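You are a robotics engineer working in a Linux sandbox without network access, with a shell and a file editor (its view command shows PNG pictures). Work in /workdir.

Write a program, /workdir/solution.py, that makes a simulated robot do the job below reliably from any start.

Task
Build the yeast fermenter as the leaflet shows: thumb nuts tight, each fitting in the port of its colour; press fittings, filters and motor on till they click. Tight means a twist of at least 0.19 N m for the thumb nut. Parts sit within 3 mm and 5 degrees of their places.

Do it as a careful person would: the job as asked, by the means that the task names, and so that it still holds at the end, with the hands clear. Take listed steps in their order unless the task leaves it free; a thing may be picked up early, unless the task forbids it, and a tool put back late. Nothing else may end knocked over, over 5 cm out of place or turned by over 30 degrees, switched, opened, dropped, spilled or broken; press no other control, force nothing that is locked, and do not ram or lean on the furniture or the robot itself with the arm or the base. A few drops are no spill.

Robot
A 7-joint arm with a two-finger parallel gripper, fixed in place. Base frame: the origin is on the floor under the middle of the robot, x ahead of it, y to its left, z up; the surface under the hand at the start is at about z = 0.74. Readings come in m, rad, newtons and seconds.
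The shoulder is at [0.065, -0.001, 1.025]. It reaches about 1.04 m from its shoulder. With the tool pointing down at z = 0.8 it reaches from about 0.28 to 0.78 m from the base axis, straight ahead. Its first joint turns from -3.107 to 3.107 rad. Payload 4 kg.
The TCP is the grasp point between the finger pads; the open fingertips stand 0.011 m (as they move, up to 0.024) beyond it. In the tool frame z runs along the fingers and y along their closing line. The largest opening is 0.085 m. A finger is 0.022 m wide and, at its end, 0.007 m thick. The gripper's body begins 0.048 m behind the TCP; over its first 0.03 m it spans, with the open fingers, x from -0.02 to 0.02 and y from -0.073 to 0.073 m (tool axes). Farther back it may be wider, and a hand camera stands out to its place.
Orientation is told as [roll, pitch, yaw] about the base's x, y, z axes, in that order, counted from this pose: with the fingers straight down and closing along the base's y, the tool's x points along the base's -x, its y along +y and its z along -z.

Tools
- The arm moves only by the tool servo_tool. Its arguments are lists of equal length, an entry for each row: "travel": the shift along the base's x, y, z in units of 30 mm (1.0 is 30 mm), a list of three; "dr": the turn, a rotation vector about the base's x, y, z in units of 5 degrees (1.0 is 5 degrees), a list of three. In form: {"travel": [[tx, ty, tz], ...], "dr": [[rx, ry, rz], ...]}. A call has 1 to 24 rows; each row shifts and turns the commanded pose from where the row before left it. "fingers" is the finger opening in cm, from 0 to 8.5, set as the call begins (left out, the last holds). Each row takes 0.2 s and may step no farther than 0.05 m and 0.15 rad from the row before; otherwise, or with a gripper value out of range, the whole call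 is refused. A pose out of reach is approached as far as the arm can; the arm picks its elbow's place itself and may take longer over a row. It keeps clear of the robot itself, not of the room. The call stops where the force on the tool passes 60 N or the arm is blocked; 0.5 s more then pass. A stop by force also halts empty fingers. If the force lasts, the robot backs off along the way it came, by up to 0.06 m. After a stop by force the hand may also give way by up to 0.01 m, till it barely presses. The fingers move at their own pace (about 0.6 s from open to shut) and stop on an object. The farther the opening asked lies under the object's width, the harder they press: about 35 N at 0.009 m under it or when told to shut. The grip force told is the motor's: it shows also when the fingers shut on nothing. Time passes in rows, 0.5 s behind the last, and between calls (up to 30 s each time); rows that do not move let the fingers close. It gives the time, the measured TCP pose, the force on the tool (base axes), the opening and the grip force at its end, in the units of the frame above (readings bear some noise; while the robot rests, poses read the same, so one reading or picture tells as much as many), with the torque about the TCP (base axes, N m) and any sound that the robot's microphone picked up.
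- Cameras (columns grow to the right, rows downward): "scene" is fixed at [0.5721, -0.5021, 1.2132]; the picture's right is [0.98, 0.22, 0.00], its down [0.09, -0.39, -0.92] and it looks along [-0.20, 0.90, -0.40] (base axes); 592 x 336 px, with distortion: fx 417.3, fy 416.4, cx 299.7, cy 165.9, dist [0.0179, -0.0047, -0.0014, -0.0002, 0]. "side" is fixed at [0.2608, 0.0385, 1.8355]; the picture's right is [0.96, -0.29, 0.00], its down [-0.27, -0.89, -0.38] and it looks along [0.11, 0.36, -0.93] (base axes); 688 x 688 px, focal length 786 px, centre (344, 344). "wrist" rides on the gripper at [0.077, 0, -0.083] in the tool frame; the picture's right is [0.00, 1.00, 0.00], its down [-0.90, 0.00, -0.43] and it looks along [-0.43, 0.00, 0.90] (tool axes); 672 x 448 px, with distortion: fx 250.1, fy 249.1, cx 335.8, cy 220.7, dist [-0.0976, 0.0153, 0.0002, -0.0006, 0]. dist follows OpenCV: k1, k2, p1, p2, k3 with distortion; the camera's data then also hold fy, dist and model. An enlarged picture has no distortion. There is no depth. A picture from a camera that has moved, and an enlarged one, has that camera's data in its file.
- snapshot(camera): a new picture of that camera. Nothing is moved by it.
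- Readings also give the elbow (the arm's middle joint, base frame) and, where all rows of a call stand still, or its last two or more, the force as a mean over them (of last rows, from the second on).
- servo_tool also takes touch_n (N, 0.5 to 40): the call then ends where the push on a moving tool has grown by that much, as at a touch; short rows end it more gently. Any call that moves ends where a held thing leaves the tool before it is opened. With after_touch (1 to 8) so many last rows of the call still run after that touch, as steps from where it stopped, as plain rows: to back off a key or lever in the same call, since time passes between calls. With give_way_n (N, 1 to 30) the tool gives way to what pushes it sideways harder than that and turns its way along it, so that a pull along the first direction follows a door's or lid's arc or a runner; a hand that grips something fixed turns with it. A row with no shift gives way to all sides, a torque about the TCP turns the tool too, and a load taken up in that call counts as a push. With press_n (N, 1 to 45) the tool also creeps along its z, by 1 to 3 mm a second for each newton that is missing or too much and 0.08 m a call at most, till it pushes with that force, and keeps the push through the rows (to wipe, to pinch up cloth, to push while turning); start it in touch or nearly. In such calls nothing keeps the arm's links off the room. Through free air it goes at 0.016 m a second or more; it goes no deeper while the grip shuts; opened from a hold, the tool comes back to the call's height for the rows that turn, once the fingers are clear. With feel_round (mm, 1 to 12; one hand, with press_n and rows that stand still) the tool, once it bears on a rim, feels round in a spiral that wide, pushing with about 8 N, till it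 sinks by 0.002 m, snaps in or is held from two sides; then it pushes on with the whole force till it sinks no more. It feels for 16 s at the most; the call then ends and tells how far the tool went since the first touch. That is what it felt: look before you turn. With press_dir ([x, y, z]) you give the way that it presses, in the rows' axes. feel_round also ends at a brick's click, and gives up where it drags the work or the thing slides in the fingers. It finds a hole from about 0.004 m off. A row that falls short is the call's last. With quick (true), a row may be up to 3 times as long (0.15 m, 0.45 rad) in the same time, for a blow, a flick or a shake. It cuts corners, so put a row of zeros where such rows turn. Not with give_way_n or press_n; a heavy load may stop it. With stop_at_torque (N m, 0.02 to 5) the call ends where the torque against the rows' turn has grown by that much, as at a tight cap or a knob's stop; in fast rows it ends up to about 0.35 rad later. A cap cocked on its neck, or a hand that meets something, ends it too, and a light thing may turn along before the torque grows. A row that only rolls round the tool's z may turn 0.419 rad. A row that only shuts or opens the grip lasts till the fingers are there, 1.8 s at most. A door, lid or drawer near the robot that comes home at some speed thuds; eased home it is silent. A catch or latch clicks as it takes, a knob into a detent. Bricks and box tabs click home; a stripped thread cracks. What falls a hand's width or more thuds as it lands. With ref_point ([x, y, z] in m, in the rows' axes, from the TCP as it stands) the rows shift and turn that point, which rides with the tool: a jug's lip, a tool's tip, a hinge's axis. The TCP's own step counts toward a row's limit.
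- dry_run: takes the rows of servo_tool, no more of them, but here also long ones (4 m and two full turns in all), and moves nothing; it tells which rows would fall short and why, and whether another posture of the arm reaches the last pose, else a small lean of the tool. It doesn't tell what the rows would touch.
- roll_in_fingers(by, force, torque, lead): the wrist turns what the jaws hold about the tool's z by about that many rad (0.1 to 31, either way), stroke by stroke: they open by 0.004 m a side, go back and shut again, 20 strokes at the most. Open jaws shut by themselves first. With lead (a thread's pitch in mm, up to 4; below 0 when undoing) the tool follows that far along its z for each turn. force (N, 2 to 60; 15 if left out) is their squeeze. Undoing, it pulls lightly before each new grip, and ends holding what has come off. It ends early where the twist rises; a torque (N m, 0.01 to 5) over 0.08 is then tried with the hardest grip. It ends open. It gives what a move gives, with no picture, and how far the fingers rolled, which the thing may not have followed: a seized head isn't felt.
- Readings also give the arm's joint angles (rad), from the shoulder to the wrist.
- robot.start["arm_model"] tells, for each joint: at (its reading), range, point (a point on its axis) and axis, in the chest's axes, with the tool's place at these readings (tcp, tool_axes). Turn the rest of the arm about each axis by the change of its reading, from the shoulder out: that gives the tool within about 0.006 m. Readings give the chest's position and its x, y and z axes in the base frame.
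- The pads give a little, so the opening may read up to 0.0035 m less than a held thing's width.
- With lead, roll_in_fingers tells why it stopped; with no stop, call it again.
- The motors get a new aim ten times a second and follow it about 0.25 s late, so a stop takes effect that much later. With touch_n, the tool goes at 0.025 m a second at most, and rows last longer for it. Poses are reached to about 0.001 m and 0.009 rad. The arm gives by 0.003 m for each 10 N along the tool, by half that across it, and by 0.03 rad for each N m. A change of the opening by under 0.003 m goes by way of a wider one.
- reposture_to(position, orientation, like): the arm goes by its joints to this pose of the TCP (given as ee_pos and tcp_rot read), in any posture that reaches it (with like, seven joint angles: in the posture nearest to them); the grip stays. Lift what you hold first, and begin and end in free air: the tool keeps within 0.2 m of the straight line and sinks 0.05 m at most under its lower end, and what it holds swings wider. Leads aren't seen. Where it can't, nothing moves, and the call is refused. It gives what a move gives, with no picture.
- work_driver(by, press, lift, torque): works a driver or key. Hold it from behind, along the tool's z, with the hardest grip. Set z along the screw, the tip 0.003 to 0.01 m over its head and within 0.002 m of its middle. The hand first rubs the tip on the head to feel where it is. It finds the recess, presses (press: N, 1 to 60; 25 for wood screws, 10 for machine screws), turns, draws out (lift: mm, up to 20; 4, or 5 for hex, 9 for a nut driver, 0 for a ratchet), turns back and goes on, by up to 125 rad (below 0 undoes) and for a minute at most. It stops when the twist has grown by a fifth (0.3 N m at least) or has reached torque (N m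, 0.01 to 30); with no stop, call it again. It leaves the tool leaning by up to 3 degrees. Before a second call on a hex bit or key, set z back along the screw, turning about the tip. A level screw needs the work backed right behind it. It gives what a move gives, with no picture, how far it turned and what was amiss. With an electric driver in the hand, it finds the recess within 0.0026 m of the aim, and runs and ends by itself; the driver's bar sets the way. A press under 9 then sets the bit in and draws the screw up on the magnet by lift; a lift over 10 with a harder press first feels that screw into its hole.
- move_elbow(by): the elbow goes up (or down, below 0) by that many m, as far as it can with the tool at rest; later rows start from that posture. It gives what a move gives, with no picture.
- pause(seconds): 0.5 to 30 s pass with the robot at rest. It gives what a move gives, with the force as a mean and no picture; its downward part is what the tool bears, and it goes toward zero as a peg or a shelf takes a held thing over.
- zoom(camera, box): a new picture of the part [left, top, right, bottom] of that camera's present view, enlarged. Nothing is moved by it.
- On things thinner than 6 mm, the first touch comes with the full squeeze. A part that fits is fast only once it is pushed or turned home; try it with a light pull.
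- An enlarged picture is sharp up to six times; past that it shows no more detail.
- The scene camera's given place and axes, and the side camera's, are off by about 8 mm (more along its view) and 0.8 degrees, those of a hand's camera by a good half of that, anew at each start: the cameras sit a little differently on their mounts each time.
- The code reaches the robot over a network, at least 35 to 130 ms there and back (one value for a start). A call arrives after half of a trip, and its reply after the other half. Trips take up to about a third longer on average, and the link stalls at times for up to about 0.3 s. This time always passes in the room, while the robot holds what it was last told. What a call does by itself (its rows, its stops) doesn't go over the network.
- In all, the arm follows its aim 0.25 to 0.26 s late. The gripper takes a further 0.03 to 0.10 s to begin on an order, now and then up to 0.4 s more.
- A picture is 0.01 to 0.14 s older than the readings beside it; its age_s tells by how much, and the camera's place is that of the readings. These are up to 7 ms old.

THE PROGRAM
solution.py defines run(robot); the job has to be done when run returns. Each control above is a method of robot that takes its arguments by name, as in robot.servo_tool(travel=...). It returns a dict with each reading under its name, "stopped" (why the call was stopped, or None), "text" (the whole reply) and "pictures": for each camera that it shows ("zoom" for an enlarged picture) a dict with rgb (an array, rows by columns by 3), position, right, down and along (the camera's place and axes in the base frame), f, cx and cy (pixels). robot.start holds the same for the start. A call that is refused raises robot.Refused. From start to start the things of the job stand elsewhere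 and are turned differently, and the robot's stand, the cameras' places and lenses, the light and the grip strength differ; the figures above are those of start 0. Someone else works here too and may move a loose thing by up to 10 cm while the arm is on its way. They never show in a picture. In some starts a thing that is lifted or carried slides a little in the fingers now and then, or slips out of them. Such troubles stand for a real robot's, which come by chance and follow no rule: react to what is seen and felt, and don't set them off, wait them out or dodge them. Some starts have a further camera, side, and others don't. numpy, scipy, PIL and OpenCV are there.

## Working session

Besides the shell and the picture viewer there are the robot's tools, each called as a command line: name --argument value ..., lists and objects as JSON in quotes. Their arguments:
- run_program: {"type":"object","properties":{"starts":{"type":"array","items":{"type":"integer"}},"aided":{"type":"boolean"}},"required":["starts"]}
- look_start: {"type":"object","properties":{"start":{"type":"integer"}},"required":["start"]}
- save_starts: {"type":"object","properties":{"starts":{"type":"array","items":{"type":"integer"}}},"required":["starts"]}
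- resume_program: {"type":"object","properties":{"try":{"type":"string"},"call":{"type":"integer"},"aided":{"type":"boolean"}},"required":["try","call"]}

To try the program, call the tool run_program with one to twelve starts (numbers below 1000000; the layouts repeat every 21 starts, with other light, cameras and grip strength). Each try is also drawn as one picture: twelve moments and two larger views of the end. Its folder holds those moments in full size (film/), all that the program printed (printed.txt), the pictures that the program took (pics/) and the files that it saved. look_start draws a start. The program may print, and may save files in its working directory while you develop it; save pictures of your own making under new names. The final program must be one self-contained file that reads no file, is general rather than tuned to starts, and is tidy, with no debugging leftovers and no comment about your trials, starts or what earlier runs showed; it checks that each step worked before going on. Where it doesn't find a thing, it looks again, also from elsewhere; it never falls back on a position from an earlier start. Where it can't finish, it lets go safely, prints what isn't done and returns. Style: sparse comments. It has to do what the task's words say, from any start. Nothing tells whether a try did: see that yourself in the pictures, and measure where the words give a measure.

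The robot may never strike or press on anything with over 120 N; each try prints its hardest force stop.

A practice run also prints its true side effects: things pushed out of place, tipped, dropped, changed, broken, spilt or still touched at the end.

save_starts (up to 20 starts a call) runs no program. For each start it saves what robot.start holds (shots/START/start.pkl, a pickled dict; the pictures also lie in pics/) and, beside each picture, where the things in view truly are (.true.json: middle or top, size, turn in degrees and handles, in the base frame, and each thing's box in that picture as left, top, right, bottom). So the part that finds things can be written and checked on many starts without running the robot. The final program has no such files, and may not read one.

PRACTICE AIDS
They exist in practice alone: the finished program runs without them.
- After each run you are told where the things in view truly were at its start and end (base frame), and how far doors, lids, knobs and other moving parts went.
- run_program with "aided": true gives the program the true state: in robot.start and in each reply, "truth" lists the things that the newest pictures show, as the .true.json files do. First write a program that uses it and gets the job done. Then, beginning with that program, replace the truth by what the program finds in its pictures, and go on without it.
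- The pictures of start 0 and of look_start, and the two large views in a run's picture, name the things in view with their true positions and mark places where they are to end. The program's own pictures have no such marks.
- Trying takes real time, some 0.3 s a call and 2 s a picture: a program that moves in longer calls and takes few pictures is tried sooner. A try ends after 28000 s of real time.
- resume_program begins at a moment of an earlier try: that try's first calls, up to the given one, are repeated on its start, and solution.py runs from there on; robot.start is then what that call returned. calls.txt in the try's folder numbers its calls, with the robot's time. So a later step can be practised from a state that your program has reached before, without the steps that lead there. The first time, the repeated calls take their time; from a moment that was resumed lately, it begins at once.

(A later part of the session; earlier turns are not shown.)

```bash
cd /workdir && sed -n 1,400p src/f_job.py
```

```text
# ---------------------------------------------------------------- the parts

TRAY_TOP, BLOCK_TOP, RACK_TOP = 8.0, 32.0, 122.0
STEEPEST, SLANT = np.radians([61, 47])
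ODD_LEANS = np.radians([15, 35, 55, 72, 110])
FLOOR = Model(solid((200, 0), (200, 200)))


class Part:
    """A loose part. The fingertips reach down to `floor` on it and close across `width`, `off` from its axis.

    It rests at one of the heights `rests` over the bench, in a stand whose top is at `stand`; `stem` goes into a port.
    Its shape repeats after a turn by `period`, or is round. Loose on the bench it leans by one of `leans` degrees.
    """

    def __init__(self, name, model, look, width, floor, pad=10.0, off=0.0, play=12.0, period=0.0,
                 rests=(0.0,), stand=0.0, trust=0.55, leans=(0, 90), stem=0.0):
        self.name, self.model, self.look, self.period, self.trust = name, model, look, period, trust
        self.width, self.floor, self.pad, self.off, self.opening = width, floor, pad, off, width + play
        self.rests, self.stand, self.leans, self.stem = rests, stand, np.radians(leans), stem
        self.pose, self.sunk, self.placed, self.home = None, 0.0, False, None

    def sunk_at(self, point):
        return max(BENCH + self.stand - point[2], 0.0) if point[2] > BENCH + 2 else 0.0

    def rest(self, pose, sunk=0.0, placed=False):
        self.pose, self.sunk, self.placed = pose, sunk, placed
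        if sunk and not placed:
            self.home = pose

    def evened(self, pose):
        """The measured pose, rid of what is only noise."""
        model, R = self.model, pose.R
        if not self.period:
            R = leaning(pose)
        if pose.lean < 0.03 + 0.8 / model.radius:
            R = turn(pose.yaw)
        lowest = model.lowest(pose)
        return model.resting(np.array([*pose(model.middle)[:2], lowest if lowest > BENCH + 3 else BENCH]), R)

    def alike(self):
        """Its pose and, if it has fallen over and both its ends are the same, that pose end for end."""
        ends = (0, np.pi) if self.model in (CAGE, SPACER, IMPELLER) and self.pose.lean > 0.5 else (0,)
        return [self.pose.turned(end * self.pose.R[:, 1], self.pose(self.model.middle)) for end in ends]

    def grip(self, pose, yaw, slant, side=1, higher=0.0):
        """A pose of the hand round the part, with yaw and slant in the part's own axes."""
        R, tips = hand_axes(yaw, slant), fingertips(self.width)
        height = self.floor + higher + self.pad * abs(np.cos(slant)) + 11 * abs(np.sin(slant))
        hand = pose @ Pose(height * UP + side * self.off * R[:, 1] - (tips - self.pad) * R[:, 2], R)
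        lowest = hand([0, 0, tips])[2] - abs(hand.R[2, :2]) @ [11, self.width / 2 + 7]
        return hand.raised(max(self.model.lowest(pose) + 1.5 - lowest, 0))

    def grips(self):
        """Poses of the hand, each with a cost that grows with its tilt and its slant against the part."""
        yaws = np.arange(24) * np.pi / 12
        if self.model in (IMPELLER, PLATE):
            yaws = (self.model is IMPELLER) * np.pi / 2 + np.arange(6) * np.pi / 3
        elif self.model is CAGE:
            yaws = np.add.outer(np.arange(4) * np.pi / 2, np.radians([28, 45, 62])).ravel()
        slants = np.radians([0, 5, 10, 18, 26, 34, 42, 50, 60, 75, 90, 105, 120, 135, 150, 165, 180])
        slants = np.union1d(slants, -slants)
        sides, shifts = (1, -1) if self.off else (1,), (0, 8) if self.model is PLUG else (0,)
        for pose, slant, yaw, side, higher in product(self.alike(), slants, yaws, sides, shifts):
            if abs(abs(slant) - pose.lean) > STEEPEST or (self.off and abs(slant) > 1):
                continue
            hand = self.grip(pose, yaw, slant, side, higher)
            tilt, askew = np.pi - hand.lean, abs(hand.R[2, 1])
            if tilt < STEEPEST and askew < (0.5 if self.period or self.off else 0.15):
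                yield hand, 5 * bool(slant) + 60 * abs(slant) + 20 * tilt + 150 * askew + 3 * higher + 100 * (abs(slant) > SLANT)

    def depth_in(self, hand):
        """How far the part stands back between the fingers."""
        return fingertips(self.width) - hand.inv()(self.bounds(self.pose, 0))[:, 2].min()

    def prisms(self):
        """The part as obstacles. A ring in its place is made lower, since the fingers set the next one round its rim."""
        ends = [(self.pose(at), self.pose(at + z * UP), r) for at, r, z in self.model.posts]
        lower = 25 if self.placed and self.off else 0
        return [prism(a, b, max(a[2], b[2]) + r * np.sin(self.pose.lean) - lower, r) for a, b, r in ends]

    def bounds(self, pose, margin, sunk=0.0):
        around = np.arange(16) * np.pi / 8
        heights = np.linspace(sunk - margin / 2, self.model.height + margin / 2, 4)
        return pose(polar(self.model.radius + margin, around, heights[:, None]).reshape(-1, 3))


def kit():
    """The parts, in the order in which they are best told apart."""
    def probe(colour, model):
        return Part(colour + " probe", model, Look(((9.1, 134),), (colour, 0, 8, 134)), 18, 106, 12,
                    rests=(22,), stand=RACK_TOP, leans=(88,), stem=100)

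    def air_filter(colour):
        return Part(colour + " filter", FILTER, Look(((15, 28.7),), (colour, 6, 13, 30)), 30, 11,
                    rests=(TRAY_TOP, 0), leans=(0, 27, 90, 139))

    def impeller(name):
        return Part(name, IMPELLER, Look(((17.5, 8), (8.6, 14), (4.5, 14)), ("steel", 10, 16, 8)), 48, 2.5, 6,
                    play=14, period=np.pi / 3, rests=(TRAY_TOP, 0))

    def nut(name):
        return Part(name, NUT, Look(((13, 17), (3.2, 17)), ("black", 5, 12.5, 17)), 25.5, 4, 7,
                    play=16, trust=0.45, leans=(0, 52, 90, 180))

    parts = [
        Part("base", BASE, Look(((90, 21), (60.5, 22), (55.3, 22)), ("white", 65, 85, 22)), 0, 0, period=2 * np.pi, trust=0.45),
        Part("head plate", PLATE, Look(((66, 8), (15, 28)), ("white", 52, 64, 8)), 30, 12, 9, play=9,
             period=2 * np.pi, leans=(0,)),
        Part("gasket", GASKET, Look(((64.7, 12), (55.5, 12)), ("red", 57, 63, 12)), 9.5, 6.5, 3, 60, 18,
             trust=0.3, leans=(0,)),
        Part("cage", CAGE, Look(((54.5, 95.5), (51.5, 95.5), (54.5, 15.5))), 3, 86, 5, 53, 18, np.pi / 2, trust=0.45),
        Part("glass", GLASS, Look(((60, 120), (60, 0))), 4, 95, 12, 58, 16, trust=0.3, leans=(0,)),
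        Part("motor", MOTOR, Look(((20, 73), (5.8, 81)), ("black", 8, 17, 75)), 40, 48, 13, trust=0.45),
        probe("yellow", THIN_PROBE), probe("green", PROBE), probe("red", PROBE),
        Part("sparger", SPARGER, Look(((9.1, 144),), ("blue", 5, 8, 144)), 18, 116, 12,
             rests=(12,), stand=RACK_TOP, leans=(88,), stem=110),
        air_filter("orange"), air_filter("blue"), impeller("lower impeller"), impeller("upper impeller"),
        Part("plug", PLUG, Look(((9.3, 42),), ("white", 0, 8, 42)), 18, 26.5,
             rests=(10, 0), stand=BLOCK_TOP, leans=(0, 90, 180), stem=22),
        Part("spacer", SPACER, Look(((8, 28), (4.5, 28)), ("white", 5, 7.5, 28)), 16, 5, play=16, rests=(TRAY_TOP, 0)),
        Part("condenser", CONDENSER, Look(((11, 73), (4, 81))), 22, 46, 12,
             rests=(10,), stand=BLOCK_TOP, leans=(90,), stem=22),
        Part("shaft", SHAFT, Look(((7, 34), (4, 131))), 8, 105, 15, play=22,
             rests=(4,), stand=BLOCK_TOP, leans=(92,)),
        nut("nut 1"), nut("nut 2"), nut("nut 3")]
    return {part.name: part for part in parts}


def stand_under(parts, holes, *boxes):
    """Obstacles of the sizes (length, width, height), laid along the parts that are still in the stand's holes."""
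    found = {hole: part.pose.p for hole, part in zip(holes, parts) if part.pose and part.sunk}
    if len(found) < 2:
        return []
    along, middle = np.polyfit(list(found), list(found.values()), 1)
    return [prism(middle - length / 2 * along, middle + length / 2 * along, BENCH + height, half_width=width / 2)
            for length, width, height in boxes]


def tray_under(parts):
    pegs = [part.pose.p for part in parts if part.pose and part.pose.p[2] > BENCH + 4]
    if len(pegs) < 2:
        return []
    a, b = max(product(pegs, pegs), key=lambda ends: gap(*ends))
    tray = prism(a - 30 * unit(b - a), b + 30 * unit(b - a), BENCH + TRAY_TOP - 1, half_width=34)
    return [tray] + [prism(peg, peg, BENCH + 22, 3.5) for peg in pegs]


# ---------------------------------------------------------------- looking and moving

class Bench:
    """Knows where the things are, and moves the hand among them."""

    def __init__(self, robot):
        self.arm = Arm(robot)
        self.parts = kit()
        self.base, self.glass, self.plate = (self.parts[name] for name in ("base", "glass", "head plate"))
        self.stands, self.unseen, self.gains = Obstacles(), [], None
        self.middle, self.first_map, self.last_map = None, None, None
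        self.held, self.in_hand = None, None

    def others(self, but):
        return [part for part in self.parts.values() if part.pose and part not in (but, self.held)]

    def obstacles(self, but=None):
        return self.stands + self.unseen + [piece for part in self.others(but) for piece in part.prisms()]

    def travel(self, goal, opening=None):
        arm, body, obstacles = self.arm, hand_cloud(round(max(self.arm.opening, opening or 0))), self.obstacles()
        if self.held:
            body = np.concatenate([body, self.held.bounds(self.in_hand, 0)])
        else:
            # The empty hand passes loose things at a height that also clears them if they have been moved.
            loose = [part for part in self.others(self.base) if not part.placed]
            obstacles += [prism(part.pose.p, part.pose.p, BENCH + part.model.height, part.model.radius + 100) for part in loose]
        arm.travel(goal, body, obstacles, bool(self.held), opening)
        if not arm.is_at(goal, 10) and Posture(goal).margin > 0:
            arm.unwind()
            arm.travel(goal, body, obstacles, bool(self.held), opening)

    def choose(self, candidates, opening, but=None, lift=30.0):
        """The best of (hand pose, extra cost), or None."""
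        obstacles, best, least = self.obstacles(but), None, np.inf
        for hand, cost in sorted(candidates, key=lambda candidate: candidate[1]):
            if cost < least and (total := cost + strain(hand, opening, obstacles, lift)) < least:
                best, least = hand, total
        return best

    def look_round(self, points, back, rolls=(-1.3, 0.0, 1.3)):
        """Views of the points from several sides, with the hand at least that far back from their middle."""
        middle, views = points.mean(0), []
        for roll in rolls:
            hands = [(Pose(middle, hand_axes(bearing(middle - SHOULDER) + np.pi, tilt) @ turn(-roll)).backed(back + more),
                      60 * abs(tilt) + 0.3 * more) for tilt in (-0.3, 0, 0.3, 0.6, 0.8) for more in (0, 50, 100, 160)]
            if hand := self.choose(hands, round(self.arm.opening), lift=0):
                self.travel(hand)
                views.append(self.arm.view_of(points))
        return views

    def camera_at(self, azimuth, radius, height, tilt):
        R = hand_axes(azimuth + np.pi, np.radians(tilt))
        return Pose(SHOULDER * [1, 1, 0] + polar(radius, azimuth, BENCH + height) - R @ CAMERA.p, R)

    def scan(self, *place):
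        """Pictures of all that shows ahead of the fingers."""
        self.travel(self.camera_at(*place), None if self.held else 85)
        return [self.arm.view((across, 0.29), 0.5) for across in (0.29, 0.71)]

    def survey(self, shift=0.0):
        middle = bearing(self.middle - SHOULDER) + shift
        far = [(middle + np.radians(side), 500, 400, 27) for side in (-39, -13, 13, 39)]
        near = [(middle + np.radians(side), 430, 390, 0) for side in (42, 14, -14, -42)]
        return [view for place in far + near for view in self.scan(*place)]

    def facing(self, part, views, pose):
        """The pose, turned about the part's own axis as suits the views."""
        if part is self.plate:
            yaws = np.radians(np.arange(0, 360, 4))
            rims = polar(8.5, np.arange(6) * np.pi / 3)
            matches = [colour_matches(views, pose(np.concatenate([(PORTS[colour] + rims) @ turn(-yaw) for yaw in yaws])),
                                      colour, self.gains)[0] for colour in HUES]
            return pose @ Pose(R=turn(yaws[np.sum(matches, 0).reshape(len(yaws), -1).sum(1).argmax()]))
        changes = grid((2, 2), (2, 2), None, None, None, (0.1, 0.033))
        sectors = np.arange(0, part.period - 0.01, np.pi / 15)
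        scores = [Freedom(pose @ Pose(R=turn(yaw)), np.zeros(6), pose.R).scores(views, part.model, changes, 1.2) for yaw in sectors]
        _, best = max(((s.max(), yaw + changes[s.argmax(), 5]) for s, yaw in zip(scores, sectors)), default=(0, 0))
        return pose @ Pose(R=turn(best))

    def tint(self, part, views, pose, hiding):
        """How well the part's face has its colour."""
        if not part.look.face:
            return 1.0
        colour, inner, outer, z = part.look.face
        points = pose(polar(0.25 * inner + 0.75 * outer, np.arange(16) * np.pi / 8, z - 3 * np.sin(pose.lean)))
        matches, shown = colour_matches(views, points, colour, self.gains, hiding)
        return matches[shown].mean() if shown.any() else 0.5

    def neighbours(self, part, pose):
        near = [other for other in self.others(part) if gap(other.pose.p, pose.p) < other.model.radius + part.model.size + 90]
        return [(other.model, other.pose) for other in near] + [(self.stands, Pose())]

    def match(self, part, views, freedom, changes=None, blur=0.6, tries=3, sunk=0.0):
        """Fits the part to the views; gives a merit, which is above 1 where it is surely there, and its pose."""
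        ground = [(FLOOR, freedom.pose.raised(sunk - FLOOR.height))] if sunk else []
        hiding = ground + self.neighbours(part, freedom.pose)
        pose, share = fit(views, part.model, freedom, changes, blur, hiding, tries)
        if not share:
            return 0.0, pose
        outlines = [(view, pose(view.outline(part.model, pose, ground)[0])) for view in views]
        bare = max((view.shows(points, hiding).mean() for view, points in outlines if len(points)), default=0)
        return share * min(2.2 * bare, 1) * (0.4 + 0.6 * self.tint(part, views, pose, hiding)) / part.trust, pose

    def examine(self, part, views, point, slack):
        """The merit and pose of the part, standing about at the point."""
        sunk = part.sunk_at(point)
        views = best_views(views, part.bounds(Pose(point), 0, sunk), 1 if slack > 5 else 3)
        if not views:
            return 0.0, None
        spread = [slack, slack, slack if slack > 5 else 0.3, 0, 0, 0.1 if part.period else 0]
        changes = grid((slack, slack / 4), (slack, slack / 4), None, None, None, (0.06, 0.03) if part.period else None)
        merit, pose = self.match(part, views, Freedom(self.facing(part, views, Pose(point)), spread), changes, slack / 5, 1, sunk)
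        return merit, Pose([*pose.p[:2], point[2]], pose.R)

    def identify(self, part, view, point, reach, leans):
        """The likeliest (merit, pose) of a part that has come to rest near the point with one of these leans."""
        model, found = part.model, []
        step = np.clip(max(model.size / 30, reach / 18), 1.5, 4)
        for lean in leans:
            lying, trials = np.sin(lean) > 0.1, []
            changes = grid((reach, step), (reach, step), None, None, None, (0.13, 1.5 * step / model.size) if lying else None)
            for yaw in np.arange(24 if lying else 1) * np.pi / 12:
                pose = model.resting(point, turn(yaw) @ spin([0, lean, 0]))
                freedom = Freedom(pose, np.zeros(6), pivot=pose(model.middle))
                scores = freedom.scores([view], model, changes, step / 2)
                trials.append((scores.max(), freedom.at(changes[scores.argmax()])))
            for _, pose in sorted(trials, key=lambda trial: -trial[0])[:3]:
                freedom = Freedom(self.facing(part, [view], pose), [3, 3, 4, 0.05, 0.05, 0.1], pivot=pose(model.middle))
                found.append(self.match(part, [view], freedom, grid((3, 1), (3, 1), (6, 6), None, None, (0.06, 0.02)), 0.8, 1))
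        return sorted(found, key=lambda entry: -entry[0])[:4]

    def sightings(self, part, chart, slack=3.0):
        """Poses at which the map shows the part standing, the likeliest first."""
        taken = [(other.pose.p, other.model.radius * (0.8 if other is self.plate else 1) + 0.5 * part.model.radius)
                 for other in self.others(part)]
        doubtful = []
        for point in (point for z in part.rests for point in chart.candidates(part.look, BENCH + z, taken, slack / 3)):
            merit, pose = self.examine(part, chart.views, point, slack)
            merit -= 0.3 * (gap(point, SHOULDER) > 780)
            if merit > 1.2:
                yield pose
            elif merit > 0.8:
                doubtful.append((merit, pose))
        yield from (pose for _, pose in sorted(doubtful, key=lambda entry: -entry[0]))

    def find(self, part, chart, slack=3.0):
        if pose := next(self.sightings(part, chart, slack), None):
            part.rest(pose, part.sunk_at(pose.p))
        return bool(pose)

    def find_base(self):
        start = bearing(self.arm.hand.p - SHOULDER)
        self.arm.reposture([self.camera_at(start + side, radius, 490, 8) for side in (0, 0.2, -0.2) for radius in (500, 540)])
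        for side in np.radians([0, 40, -40, 80, -80]):
            views = self.scan(start + side, 500, 490, 8)
            self.gains = white_balance(views)
            if self.find(self.base, Map(views, polar(500, start + side), 560, self.gains), 8.0):
                self.middle = self.base.pose.p + polar(20, bearing(self.base.pose.p - SHOULDER))
                return
        raise Trouble("the base is nowhere to be seen")

    def calibrate(self):
        """Finds the camera's true place on the hand by looking at the head plate from all round."""
        pose, views = self.plate.pose, []
        for roll, x, y, z in ((0, 0, 0, 110), (1.6, 0, 0, 110), (0.8, 0, 170, 205), (-0.8, 0, -170, 205),
                              (-1.6, 0, 0, 110), (0, -60, 0, 205)):
            R = hand_axes(bearing(pose.p - SHOULDER) + np.pi + roll)
            self.travel(Pose(pose.p + R @ [x, y, 0] + z * UP, R), 40)
            views.append(self.arm.view_of(self.plate.bounds(pose, 15)))
        mount, pose, share = calibrate(views, PLATE, pose, self.arm.mount)
        if share > 0.65:
            self.arm.mount = mount
            self.plate.rest(Pose([*pose.p[:2], BENCH], pose.R))
        return share > 0.65

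    def chart(self, views):
        for view in views:
            view.mount(self.arm.mount)
        self.gains = white_balance(views)
        self.last_map = Map(views, self.middle, 600, self.gains)
        self.first_map = self.first_map or self.last_map
        return self.last_map

    def take_stock(self):
        self.find_base()
        for shift in (0.0, 0.2, -0.2):
            views = self.survey(shift)
            if self.find(self.plate, self.chart(views), 8.0) and self.calibrate():
                break
        else:
            raise Trouble("the head plate could not be measured")
        self.chart(self.first_map.views)
        for shift in (0.2, -0.2, None):
            chart = self.chart(views)
            for part in self.parts.values():
                if part.pose is None or part is self.base:
                    self.find(part, chart)
            if all(part.pose for part in self.parts.values()) or shift is None:
                break
            views = self.survey(shift)
        rack, block, tray = ([self.parts[name] for name in names] for names in (
            ("red probe", "green probe", "yellow probe", "sparger"), ("shaft", "condenser", "plug"),
            ("lower impeller", "upper impeller", "spacer", "orange filter", "blue filter")))
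        self.stands += stand_under(rack, (-75, -25, 25, 75), (222, 33, RACK_TOP), (222, 74, 5))
        self.stands += stand_under(block, (-55, 0, 55), (171, 50, BLOCK_TOP)) + tray_under(tray)
        self.stands += chart.card(self.base.pose)
        self.measure_base()

    def measure_base(self):
        base = self.base
        views = self.look_round(base.bounds(base.pose, 6), 135)
        changes = grid((4, 1), (4, 1), None, None, None, (0.06, 0.03))
        turns = [Freedom(base.pose @ Pose(R=turn(yaw)), [3, 3, 0.3, 0, 0, 0.05]) for yaw in np.radians([0, 115, -115, 130, -130])]
        pose, share = max((fit(views, BASE, freedom, changes, tries=1) for freedom in turns), key=lambda found: found[1])
        if share < base.trust:
            raise Trouble("the base could not be measured")
        base.pose = Pose([*pose.p[:2], BENCH], pose.R)

    def follow_base(self):
        """Measures the base again, in case it has been pushed, and moves what is built on it along."""
        base = self.base
        views = self.look_round(base.bounds(base.pose, 20), 170)
        changes = grid((18, 1.5), (18, 1.5), None, None, None, (0.24, 0.03))
        merit, pose = self.match(base, views, Freedom(base.pose, [5, 5, 0.3, 0, 0, 0.1]), changes, 1.0)
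        if merit > 1 and abs(pose(STUDS) - base.pose(STUDS))[:, :2].max() > 0.8:
            moved = Pose([*pose.p[:2], BENCH], pose.R) @ base.pose.inv()
            for part in [base] + [part for part in self.others(base) if part.placed]:
                part.pose = moved @ part.pose

    def measure(self, part, reach, rise=0.0, all_round=False):
        """The pose of a part that is within reach of where it is thought to be, or None."""
        bounds = part.bounds(part.pose, max(reach, rise) + 3, part.sunk)
        views = self.look_round(bounds, 110) if all_round else [self.arm.view_of(bounds)]
        spread = [reach, reach, rise, 0, 0, 0.2 if part.period else 0]
        changes = grid((reach, 1), (reach, 1), (rise, 1), None, None, (0.06, 0.03) if part.period else None)
        merit, pose = self.match(part, views, Freedom(part.pose, spread), changes, sunk=part.sunk)
        if views and part.model.lines:
            merit, pose = self.match(part, views, Freedom(self.facing(part, views, pose), spread))
        return pose if merit > 0.9 else None

    def is_free(self, part, pose):
        """Tells if the part could lie at the pose, in view of the other things."""
        solid_things = self.stands + [piece for other in self.others(part) if not other.off for piece in other.prisms()]
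        side, above = beside(part.bounds(pose, -0.3 * part.model.radius), solid_things)
        return part.model.lowest(pose) > BENCH - 3.5 and ((side < 0) & (above < 0)).any(1).mean() < 0.4

    def inspect(self, part, point, reach, leans):
        """Looks for the part near the point from three sides; tells if it is there."""
        model, extent = part.model, reach + part.model.size / 2
        ring = point + polar(extent, np.arange(16) * np.pi / 8)
        views = self.look_round(np.concatenate([ring, ring + 1.5 * model.radius * UP]), 70 + extent)
```

```bash
cd /workdir && sed -n 400,780p src/f_job.py
```

```text
        views = self.look_round(np.concatenate([ring, ring + 1.5 * model.radius * UP]), 70 + extent)
        coarse = grid(None, (42, 3), None, (0.3, 0.05), None, (0.3, 0.05))
        fine = grid((3, 1.5), (6, 3), (3, 1.5), (0.07, 0.017), None, (0.07, 0.017))
        best, most = None, 1.05
        for view in views:
            for _, pose in self.identify(part, view, point, reach, leans):
                axes = axes_round(unit(pose(model.middle) - view.camera.p), view.camera.R[:, 0])
                for changes, blur in ((coarse, 1.2), (fine, 0.7)):
                    freedom = Freedom(pose, [3, 10, 3, 0.1, 0.1, 0.1], axes, pose(model.middle))
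                    merit, pose = self.match(part, views, freedom, changes, blur, 2)
                    if merit > most and self.is_free(part, pose):
                        best, most = pose, merit
                    if merit < 0.7 * most:
                        break
        if best:
            part.rest(part.evened(best))
        return bool(best)

    def places(self, part, chart, last, leans, count):
        """Where the part may have come to rest, as (point, reach), the likeliest first."""
        on_vessel = [(self.base.pose.p + height * UP, 70) for height in ((150, 25) if self.glass.placed else (25,))]
        doubtful, reach = [], 0.3 * part.model.size + 14
        for point in sorted(chart.newcomers(self.first_map, part.model), key=lambda point: gap(point, last))[:count]:
            views = best_views(chart.views, part.bounds(Pose(point), 10), 2)
            found = [entry for view in views for entry in self.identify(part, view, point, reach, leans)]
            found = [(merit, pose) for merit, pose in found if self.is_free(part, pose)]
            merit, pose = max(found, key=lambda entry: entry[0], default=(0, Pose(point)))
            place = np.array([*pose(part.model.middle)[:2], BENCH]), reach
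            if merit > 1:
                yield place
            else:
                doubtful.append((merit, place))
        yield from on_vessel
        yield from (place for _, place in sorted(doubtful, key=lambda entry: -entry[0])[:4])
        yield np.array([*last[:2], BENCH]), 70

    def search(self, part, last):
        """Finds a part that was last known to be at a point, however it has come to rest."""
        for shift, leans, count in ((0.0, part.leans, 30), (0.2, np.union1d(part.leans, ODD_LEANS), 8)):
            part.rest(None)
            self.arm.rise(BENCH + 300)
            chart = self.chart(self.survey(shift))
            for pose in islice(self.sightings(part, chart), 3):
                if sunk := part.sunk_at(pose.p):
                    part.rest(pose, sunk)
                if self.measure(part, 4, all_round=True) if sunk else self.inspect(part, pose.p, 12, part.leans):
                    return
                part.rest(None)
            if any(self.inspect(part, *place, leans) for place in self.places(part, chart, last, leans, count)):
                return
        raise Trouble(f"the {part.name} is nowhere to be seen")


# ---------------------------------------------------------------- the job

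STACK_TOP, NUT_START, NUT_SEAT, NUT_TORQUE = 164.5, 159.0, 153.5, 0.26
ROUND_ABOUT = np.concatenate([np.zeros((2, 3)), polar(1.2, np.radians([0, 120, 240])), polar(2.0, np.radians([60, 180, 300]))])


class Job(Bench):
    def __init__(self, robot):
        super().__init__(robot)
        self.seat, self.lost_at, self.failed = None, None, []

    def plan_grip(self, part):
        grips = [(hand, cost + 60 * sum(np.trace(hand.R.T @ R) > 2.85 for R in self.failed)) for hand, cost in part.grips()]
        grip = self.choose(grips, part.opening, part, max(part.sunk + 12, 55))
        if grip is None:
            raise Trouble(f"there is no way to reach the {part.name}")
        return grip

    def reach_for(self, part):
        """Brings the open fingers round the part."""
        for _ in range(3):
            if part.pose is None:
                self.search(part, self.middle if self.lost_at is None else self.lost_at)
            self.unseen = []
            grip = self.plan_grip(part)
            self.travel(grip.backed(part.depth_in(grip) + 30), part.opening)
            if pose := self.measure(part, 9) or self.measure(part, 9, all_round=True):
                part.pose = pose
                return self.enclose(part, self.plan_grip(part))
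            self.lost_at, part.pose = part.pose.p, None
        raise Trouble(f"the {part.name} could not be measured")

    def enclose(self, part, grip):
        depth = part.depth_in(grip) + 4
        self.travel(grip.backed(depth), part.opening)
        if not self.arm.is_at(grip.backed(depth), 6) or self.arm.descend(depth, 8, grip.R[:, 2]):
            self.failed.append(grip.R)
            raise Trouble(f"the fingers do not get round the {part.name}")

    def holding(self):
        width = self.held.width
        return max(width - 5.0, 0.7) < self.arm.opening < width + (5 if self.held.off else 2.5)

    def check_hold(self):
        if not self.holding():
            raise Trouble(f"the {self.held.name} has left the fingers")

    def pick(self, part):
        arm = self.arm
        self.reach_for(part)
        arm.fingers(0)
        part.pose = min(part.alike(), key=lambda pose: pose.R[:, 2] @ arm.hand.R[:, 2])
        self.held, self.in_hand = part, arm.hand.inv() @ part.pose
        self.in_hand.p[1] = np.sign(self.in_hand.p[1]) * part.off
        if not self.holding():
            self.held = None
            self.failed.append(arm.aim.R)
            arm.fingers(part.opening)
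            raise Trouble(f"the fingers missed the {part.name}")
        if arm.line(arm.aim.raised(part.sunk + 15), step=20):
            raise Trouble(f"the {part.name} could not be lifted")
        self.check_hold()

    @property
    def carried(self):
        return self.arm.hand @ self.in_hand

    def measure_held(self):
        self.check_hold()
        part = self.held
        for margin, changes in ((9, grid((2, 1), None, (10, 1), None, (0.1, 0.02), (0.3, 0.02) if part is self.plate else None)),
                                (35, grid((14, 1), None, (24, 1), None, (0.5, 0.025), None))):
            view = self.arm.view_of(part.bounds(self.carried, margin))
            spread = [0.5, 0.4, 4, 0.03 if part.off else 0.004, 0.03, 0.1 if part.period or part.off else 0]
            pivot = view.hand([0, 0, fingertips(part.width) - part.pad])
            freedom = Freedom(view.hand @ self.in_hand, np.multiply(spread, margin / 9), axes_round(view.hand.R[:, 1], UP), pivot)
            found, share = fit([view], part.model, freedom, changes)
            if share > 0.7 * part.trust:
                self.in_hand = view.hand.inv() @ found
                return
        raise BadGrip(f"the {part.name} is not in the fingers as it should be")

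    def hand_for(self, pose):
        return pose @ self.in_hand.inv()

    def bring(self, seat, clear, stop=0.0):
        """Holds the part `clear` over its seat; gives the seat, turned as suits the hand."""
        part = self.held
        yaws = np.arange(0, 2 * np.pi - 0.01, part.period if part.model in (PLATE, CAGE) else np.pi / 12)
        for _ in range(3):
            hands = [(self.hand_for(seat @ Pose(stop * UP, turn(yaw))), 0) for yaw in yaws]
            hand = self.choose(hands, part.opening, lift=clear - stop)
            if hand is None or self.in_hand.lean < np.pi - SLANT:
                break
            self.seat = (hand @ self.in_hand).raised(-stop)
            self.travel(self.hand_for(self.seat.raised(clear)))
            self.measure_held()
            if self.carried.lean < 0.12:
                return self.seat if part.period else Pose(seat.p, seat.R @ turn(wrap(self.carried.yaw - seat.yaw)))
        raise BadGrip(f"the {part.name} cannot be set in its place with this grip")

    def height_over(self, seat):
        return self.carried.p[2] - seat.p[2]

    def insert(self, seat, gate, to, arrived):
        """Lowers the part toward `to`, through a narrow place at `gate`; both are heights over the seat.

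        Where the part is stopped before it has arrived, it is measured anew and tried a little to the side.
        """
        part, arm = self.held, self.arm
        arm.heard = ""
        for offset in ROUND_ABOUT:
            arm.settle_at(self.hand_for(seat.shifted(offset).raised(gate + 2.5)), 0.7 if part.off or part.model in (PLATE, MOTOR) else 1.2)
            self.check_hold()
            arm.descend(self.height_over(seat) - to, 5 if part.off else 10)
            self.check_hold()
            if arrived():
                return
            arm.line(arm.aim.raised(gate + 8 - self.height_over(seat)), step=20, rest=3)
            self.measure_held()
        raise BadGrip(f"the {part.name} does not go down")

    def let_go(self, pose, sunk=0.0, placed=True):
        part, self.held = self.held, None
        self.arm.fingers(part.opening)
        part.rest(pose, sunk, placed)
        self.arm.line(self.arm.aim.backed(max(part.depth_in(self.arm.aim), 10) + 30), step=25, rest=3)

    def check_seated(self, part, allowed=3.0):
        """Gives the height over the bench at which the part is seen."""
        for all_round in (False, True):
            pose = self.measure(part, 2.0 if all_round else 0.2, 8.0, all_round)
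            if pose and pose.p[2] - part.pose.p[2] < allowed + (not all_round):
                return pose.p[2] - BENCH
        self.lost_at, part.pose, part.placed = part.pose.p, pose, False
        raise Trouble(f"the {part.name} is not in its place")

    def resting_poses(self, part):
        """Poses on free spots for the held part, each with a cost: best upright, else lying so that it is easy to grip."""
        model, obstacles = part.model, self.obstacles()
        axis = FINGERS_DOWN @ self.in_hand.R[:, 2]
        for spot, lean, side in product(self.last_map.clearings(model.radius + 12), {*part.leans, part.pose.lean}, (1, -1)):
            tilt = wrap(side * lean - np.arctan2(axis[0], axis[2]))
            for yaw in np.arange(12 * (-SLANT < tilt < STEEPEST + 0.1)) * np.pi / 6:
                pose = model.resting(spot, hand_axes(yaw, tilt) @ self.in_hand.R)
                room = min(self.last_map.room_round(part.bounds(pose, 0)), clearance(part.bounds(pose, 0), obstacles))
                if room > 8:
                    short = np.clip(BENCH + 2.5 - self.hand_for(pose)(hand_cloud(part.width))[:, 2].min(), 0, 8)
                    next_grip = part.grip(Pose(pose.p, leaning(pose)), 0, -min(lean, np.radians(42)))
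                    yield pose.raised(short), 100 * lean + 4 * short - room + min(strain(next_grip, part.opening, obstacles, 55), 200)

    def set_down(self):
        """Puts the held part back in its stand, else on a free spot, else where it was."""
        part = self.held
        homes = [(self.hand_for(part.home @ Pose(R=turn(yaw))), 0) for yaw in np.arange(24 if part.home else 0) * np.pi / 12]
        if self.in_hand.lean > np.pi - STEEPEST and (hand := self.choose(homes, part.opening, lift=part.stand)):
            pose, sunk = hand @ self.in_hand, part.sunk_at(part.home.p)
            with suppress(BadGrip):
                self.travel(hand.raised(sunk + 14))
                self.measure_held()
                self.insert(pose, sunk, -4, lambda: self.height_over(pose) < 5)
                return self.let_go(pose, sunk, placed=False)
        poses = [*self.resting_poses(part), *[(part.pose, 600)] * (not part.sunk)]
        hand = self.choose([(self.hand_for(pose), cost) for pose, cost in poses], part.opening, lift=20)
        if hand is None:
            raise Trouble(f"there is no place to put the {part.name} down")
        self.travel(hand.raised(20))
        self.arm.descend(21, 3)
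        self.let_go(part.evened(hand @ self.in_hand), placed=False)

    def stack(self, part, guide, height, gate, stop):
        """Sets the part over the guide's middle; the fingers can follow it down to `stop` over its seat."""
        seat = Pose([*self.parts[guide].pose.p[:2], BENCH + height], self.base.pose.R)
        seat = self.bring(seat, max(gate, 30) + 14 if part.model is SHAFT else STACK_TOP + 14 - height, stop)
        self.insert(seat, gate, stop or -4, lambda: self.height_over(seat) < stop + 4)
        self.let_go(seat)
        self.check_seated(part)
        if part.model in (GLASS, CAGE):
            self.glass.pose = self.measure(self.glass, 3.0) or self.glass.pose

    def resists_pull(self):
        return self.arm.follow([self.arm.aim.raised(k / 2) for k in range(1, 13)], touch_n=3)

    def start_nut(self, part, stud):
        seat = self.bring(self.base.pose @ Pose(stud + NUT_START * UP), 16.5)
        self.insert(seat, 2.5, NUT_SEAT - NUT_START, self.resists_pull)
        self.let_go(seat)
        self.check_seated(part)

    def screw(self, part, by):
        """Turns a nut down its stud; gives how far it went before it came tight on the plate, or None."""
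        arm, rolled, tight = self.arm, 0.0, False
        upright = [(hand, cost) for hand, cost in part.grips() if hand.lean > np.pi - 0.01]
        self.enclose(part, self.choose(upright, part.opening, part) or self.plan_grip(part))
        while rolled < by - 1 and not tight:
            reply = arm.call("roll_in_fingers", by=min(by - rolled, 31.0), force=15, torque=NUT_TORQUE, lead=1.0)
            arm.aim = arm.hand
            rolled += max(abs(reply["fingers rolled"]), 0.2)
            tight = "torque asked" in (reply["stopped"] or "")
        self.held = part
        self.let_go(Pose([*part.pose.p[:2], max(part.pose.p[2] - rolled / (2 * np.pi), BENCH + NUT_SEAT)]))
        height = self.check_seated(part, 8.0)
        if BENCH + height > part.pose.p[2] + 2.5:
            part.pose = Pose([*part.pose.p[:2], BENCH + height])
        return rolled if tight and height < NUT_SEAT + 3.5 else None

    def tighten_nuts(self):
        """Runs all nuts down, then tightens them in turn till none moves any more."""
        nuts, firm = list(zip((part for part in self.parts.values() if part.model is NUT), STUDS)), 0
        for nut, stud in nuts[::-1] + nuts * 6:
            try:
                if not nut.placed:
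                    self.install(nut.name, self.start_nut, stud)
                rolled = self.screw(nut, 28 if nut.pose.p[2] > BENCH + NUT_START - 0.5 else 15)
            except Trouble:
                self.arm.line(self.arm.aim.backed(30), step=20)
                self.follow_base()
                rolled = None
            firm = 0 if rolled is None else firm + 1 if rolled < 1.5 else 1
            if firm == 3:
                return
        raise Trouble("the nuts do not come tight")

    def press_on(self, part, below, place, gate):
        arm = self.arm
        seat = self.bring(self.parts[below].pose @ Pose(place), gate + 14)
        self.insert(seat, gate, -4, lambda: "snap" in arm.heard or self.height_over(seat) < 6)
        for force in (12, 20, 26):
            if "snap" not in arm.heard:
                arm.follow([arm.aim] * 4, press_n=force, press_dir=[0, 0, -1])
        if "snap" not in arm.heard:
            raise BadGrip(f"the {part.name} does not click")
        self.let_go(seat, part.stem)
        self.check_seated(part)

    def recover(self, part, trouble):
        """Draws back after a step that failed; tells if the part has dropped into its place."""
        arm = self.arm
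        if self.held and self.holding():
            arm.line(arm.aim.raised(40), step=20)
            if isinstance(trouble, BadGrip):
                self.set_down()
                self.follow_base()
            return False
        if self.held:
            bounds = part.bounds(self.carried, 0)
            self.held, self.lost_at, part.pose = None, self.carried.p, None
            top = bounds[:, 2].max() + min(rise_needed(bounds, self.obstacles(), part.model.size - part.model.height), 0)
            self.unseen = [prism(self.lost_at, self.lost_at, top, part.model.radius + 30)]
        arm.follow([arm.aim] * 4, part.opening)
        arm.line(arm.aim.backed(50), step=20)
        if part.pose is None and self.seat and gap(self.lost_at, self.seat.p) < 20:
            part.rest(self.seat, part.stem, True)
            self.check_seated(part)
            self.unseen = []
            return True
        return False

    def install(self, name, step, *where):
        part = self.parts[name]
        self.seat, self.unseen, self.failed = None, [], []
        for attempts_left in range(7, -1, -1):
            try:
                if self.held is not part:
                    self.pick(part)
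                return step(part, *where)
            except Trouble as trouble:
                if not attempts_left:
                    raise
                with suppress(Trouble):
                    if self.recover(part, trouble) and (step != self.press_on or "snap" in self.arm.heard):
                        return

    def withdraw(self):
        """Leaves whatever is held at rest, and takes the hand away."""
        arm = self.arm
        with suppress(Trouble):
            if self.held and self.holding():
                self.set_down()
        with suppress(Trouble):
            if self.held and self.holding():
                arm.descend(arm.hand.p[2] - BENCH, 3)
            arm.fingers(self.held.opening if self.held else arm.opening)
            self.held = None
            arm.line(arm.aim.raised(70), step=20, rest=2)

    def measure_plate(self):
        plate = self.plate
        views = self.look_round(plate.bounds(plate.pose, 6), 85, (-0.9, 0.9))
        nuts = [(part.model, part.pose) for part in self.parts.values() if part.model is NUT]
        pose, share = fit(views, PLATE, Freedom(plate.pose, [1, 1, 1, 0.01, 0.01, 0.02]), hiding=nuts)
        if share > plate.trust:
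            plate.pose = pose

    def steps(self):
        yield "finding the parts", self.take_stock
        for name, *where in (("shaft", "base", 29.5, 28, 0), ("lower impeller", "base", 63.5, 101, 38),
                             ("spacer", "base", 77.5, 87, 23), ("upper impeller", "base", 105.5, 59, 0),
                             ("glass", "base", 22.3, 8, 0), ("cage", "glass", 30, 112, 28),
                             ("gasket", "glass", 133.3, 9, 0), ("head plate", "base", 145, 19.5, 0)):
            yield name, partial(self.install, name, self.stack, *where)
        for number, stud in enumerate(STUDS, 1):
            yield f"nut {number}", partial(self.install, f"nut {number}", self.start_nut, stud)
        yield "tightening the nuts", self.tighten_nuts
        yield "measuring the head plate", self.measure_plate
        for name, colour in (("yellow probe", "yellow"), ("green probe", "green"), ("red probe", "red"),
                             ("plug", "white"), ("condenser", "orange"), ("sparger", "blue")):
            stem = self.parts[name].stem
            yield name, partial(self.install, name, self.press_on, "head plate", PORTS[colour] - stem * UP, stem)
        for name, below, height, gate in (("orange filter", "condenser", CONDENSER.height - 10, 10),
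                                          ("blue filter", "sparger", SPARGER.height - 10, 10), ("motor", "head plate", 15.2, 14)):
            yield name, partial(self.install, name, self.press_on, below, height * UP, gate)


def run(robot):
    job = Job(robot)
    steps = list(job.steps())
    for done, (_, step) in enumerate(steps):
        try:
            step()
        except Trouble as trouble:
            print(f"Stopped: {trouble}. Not done: {', '.join(name for name, _ in steps[done:])}.")
            break
    else:
        print("The fermenter is built.")
    job.withdraw()
```

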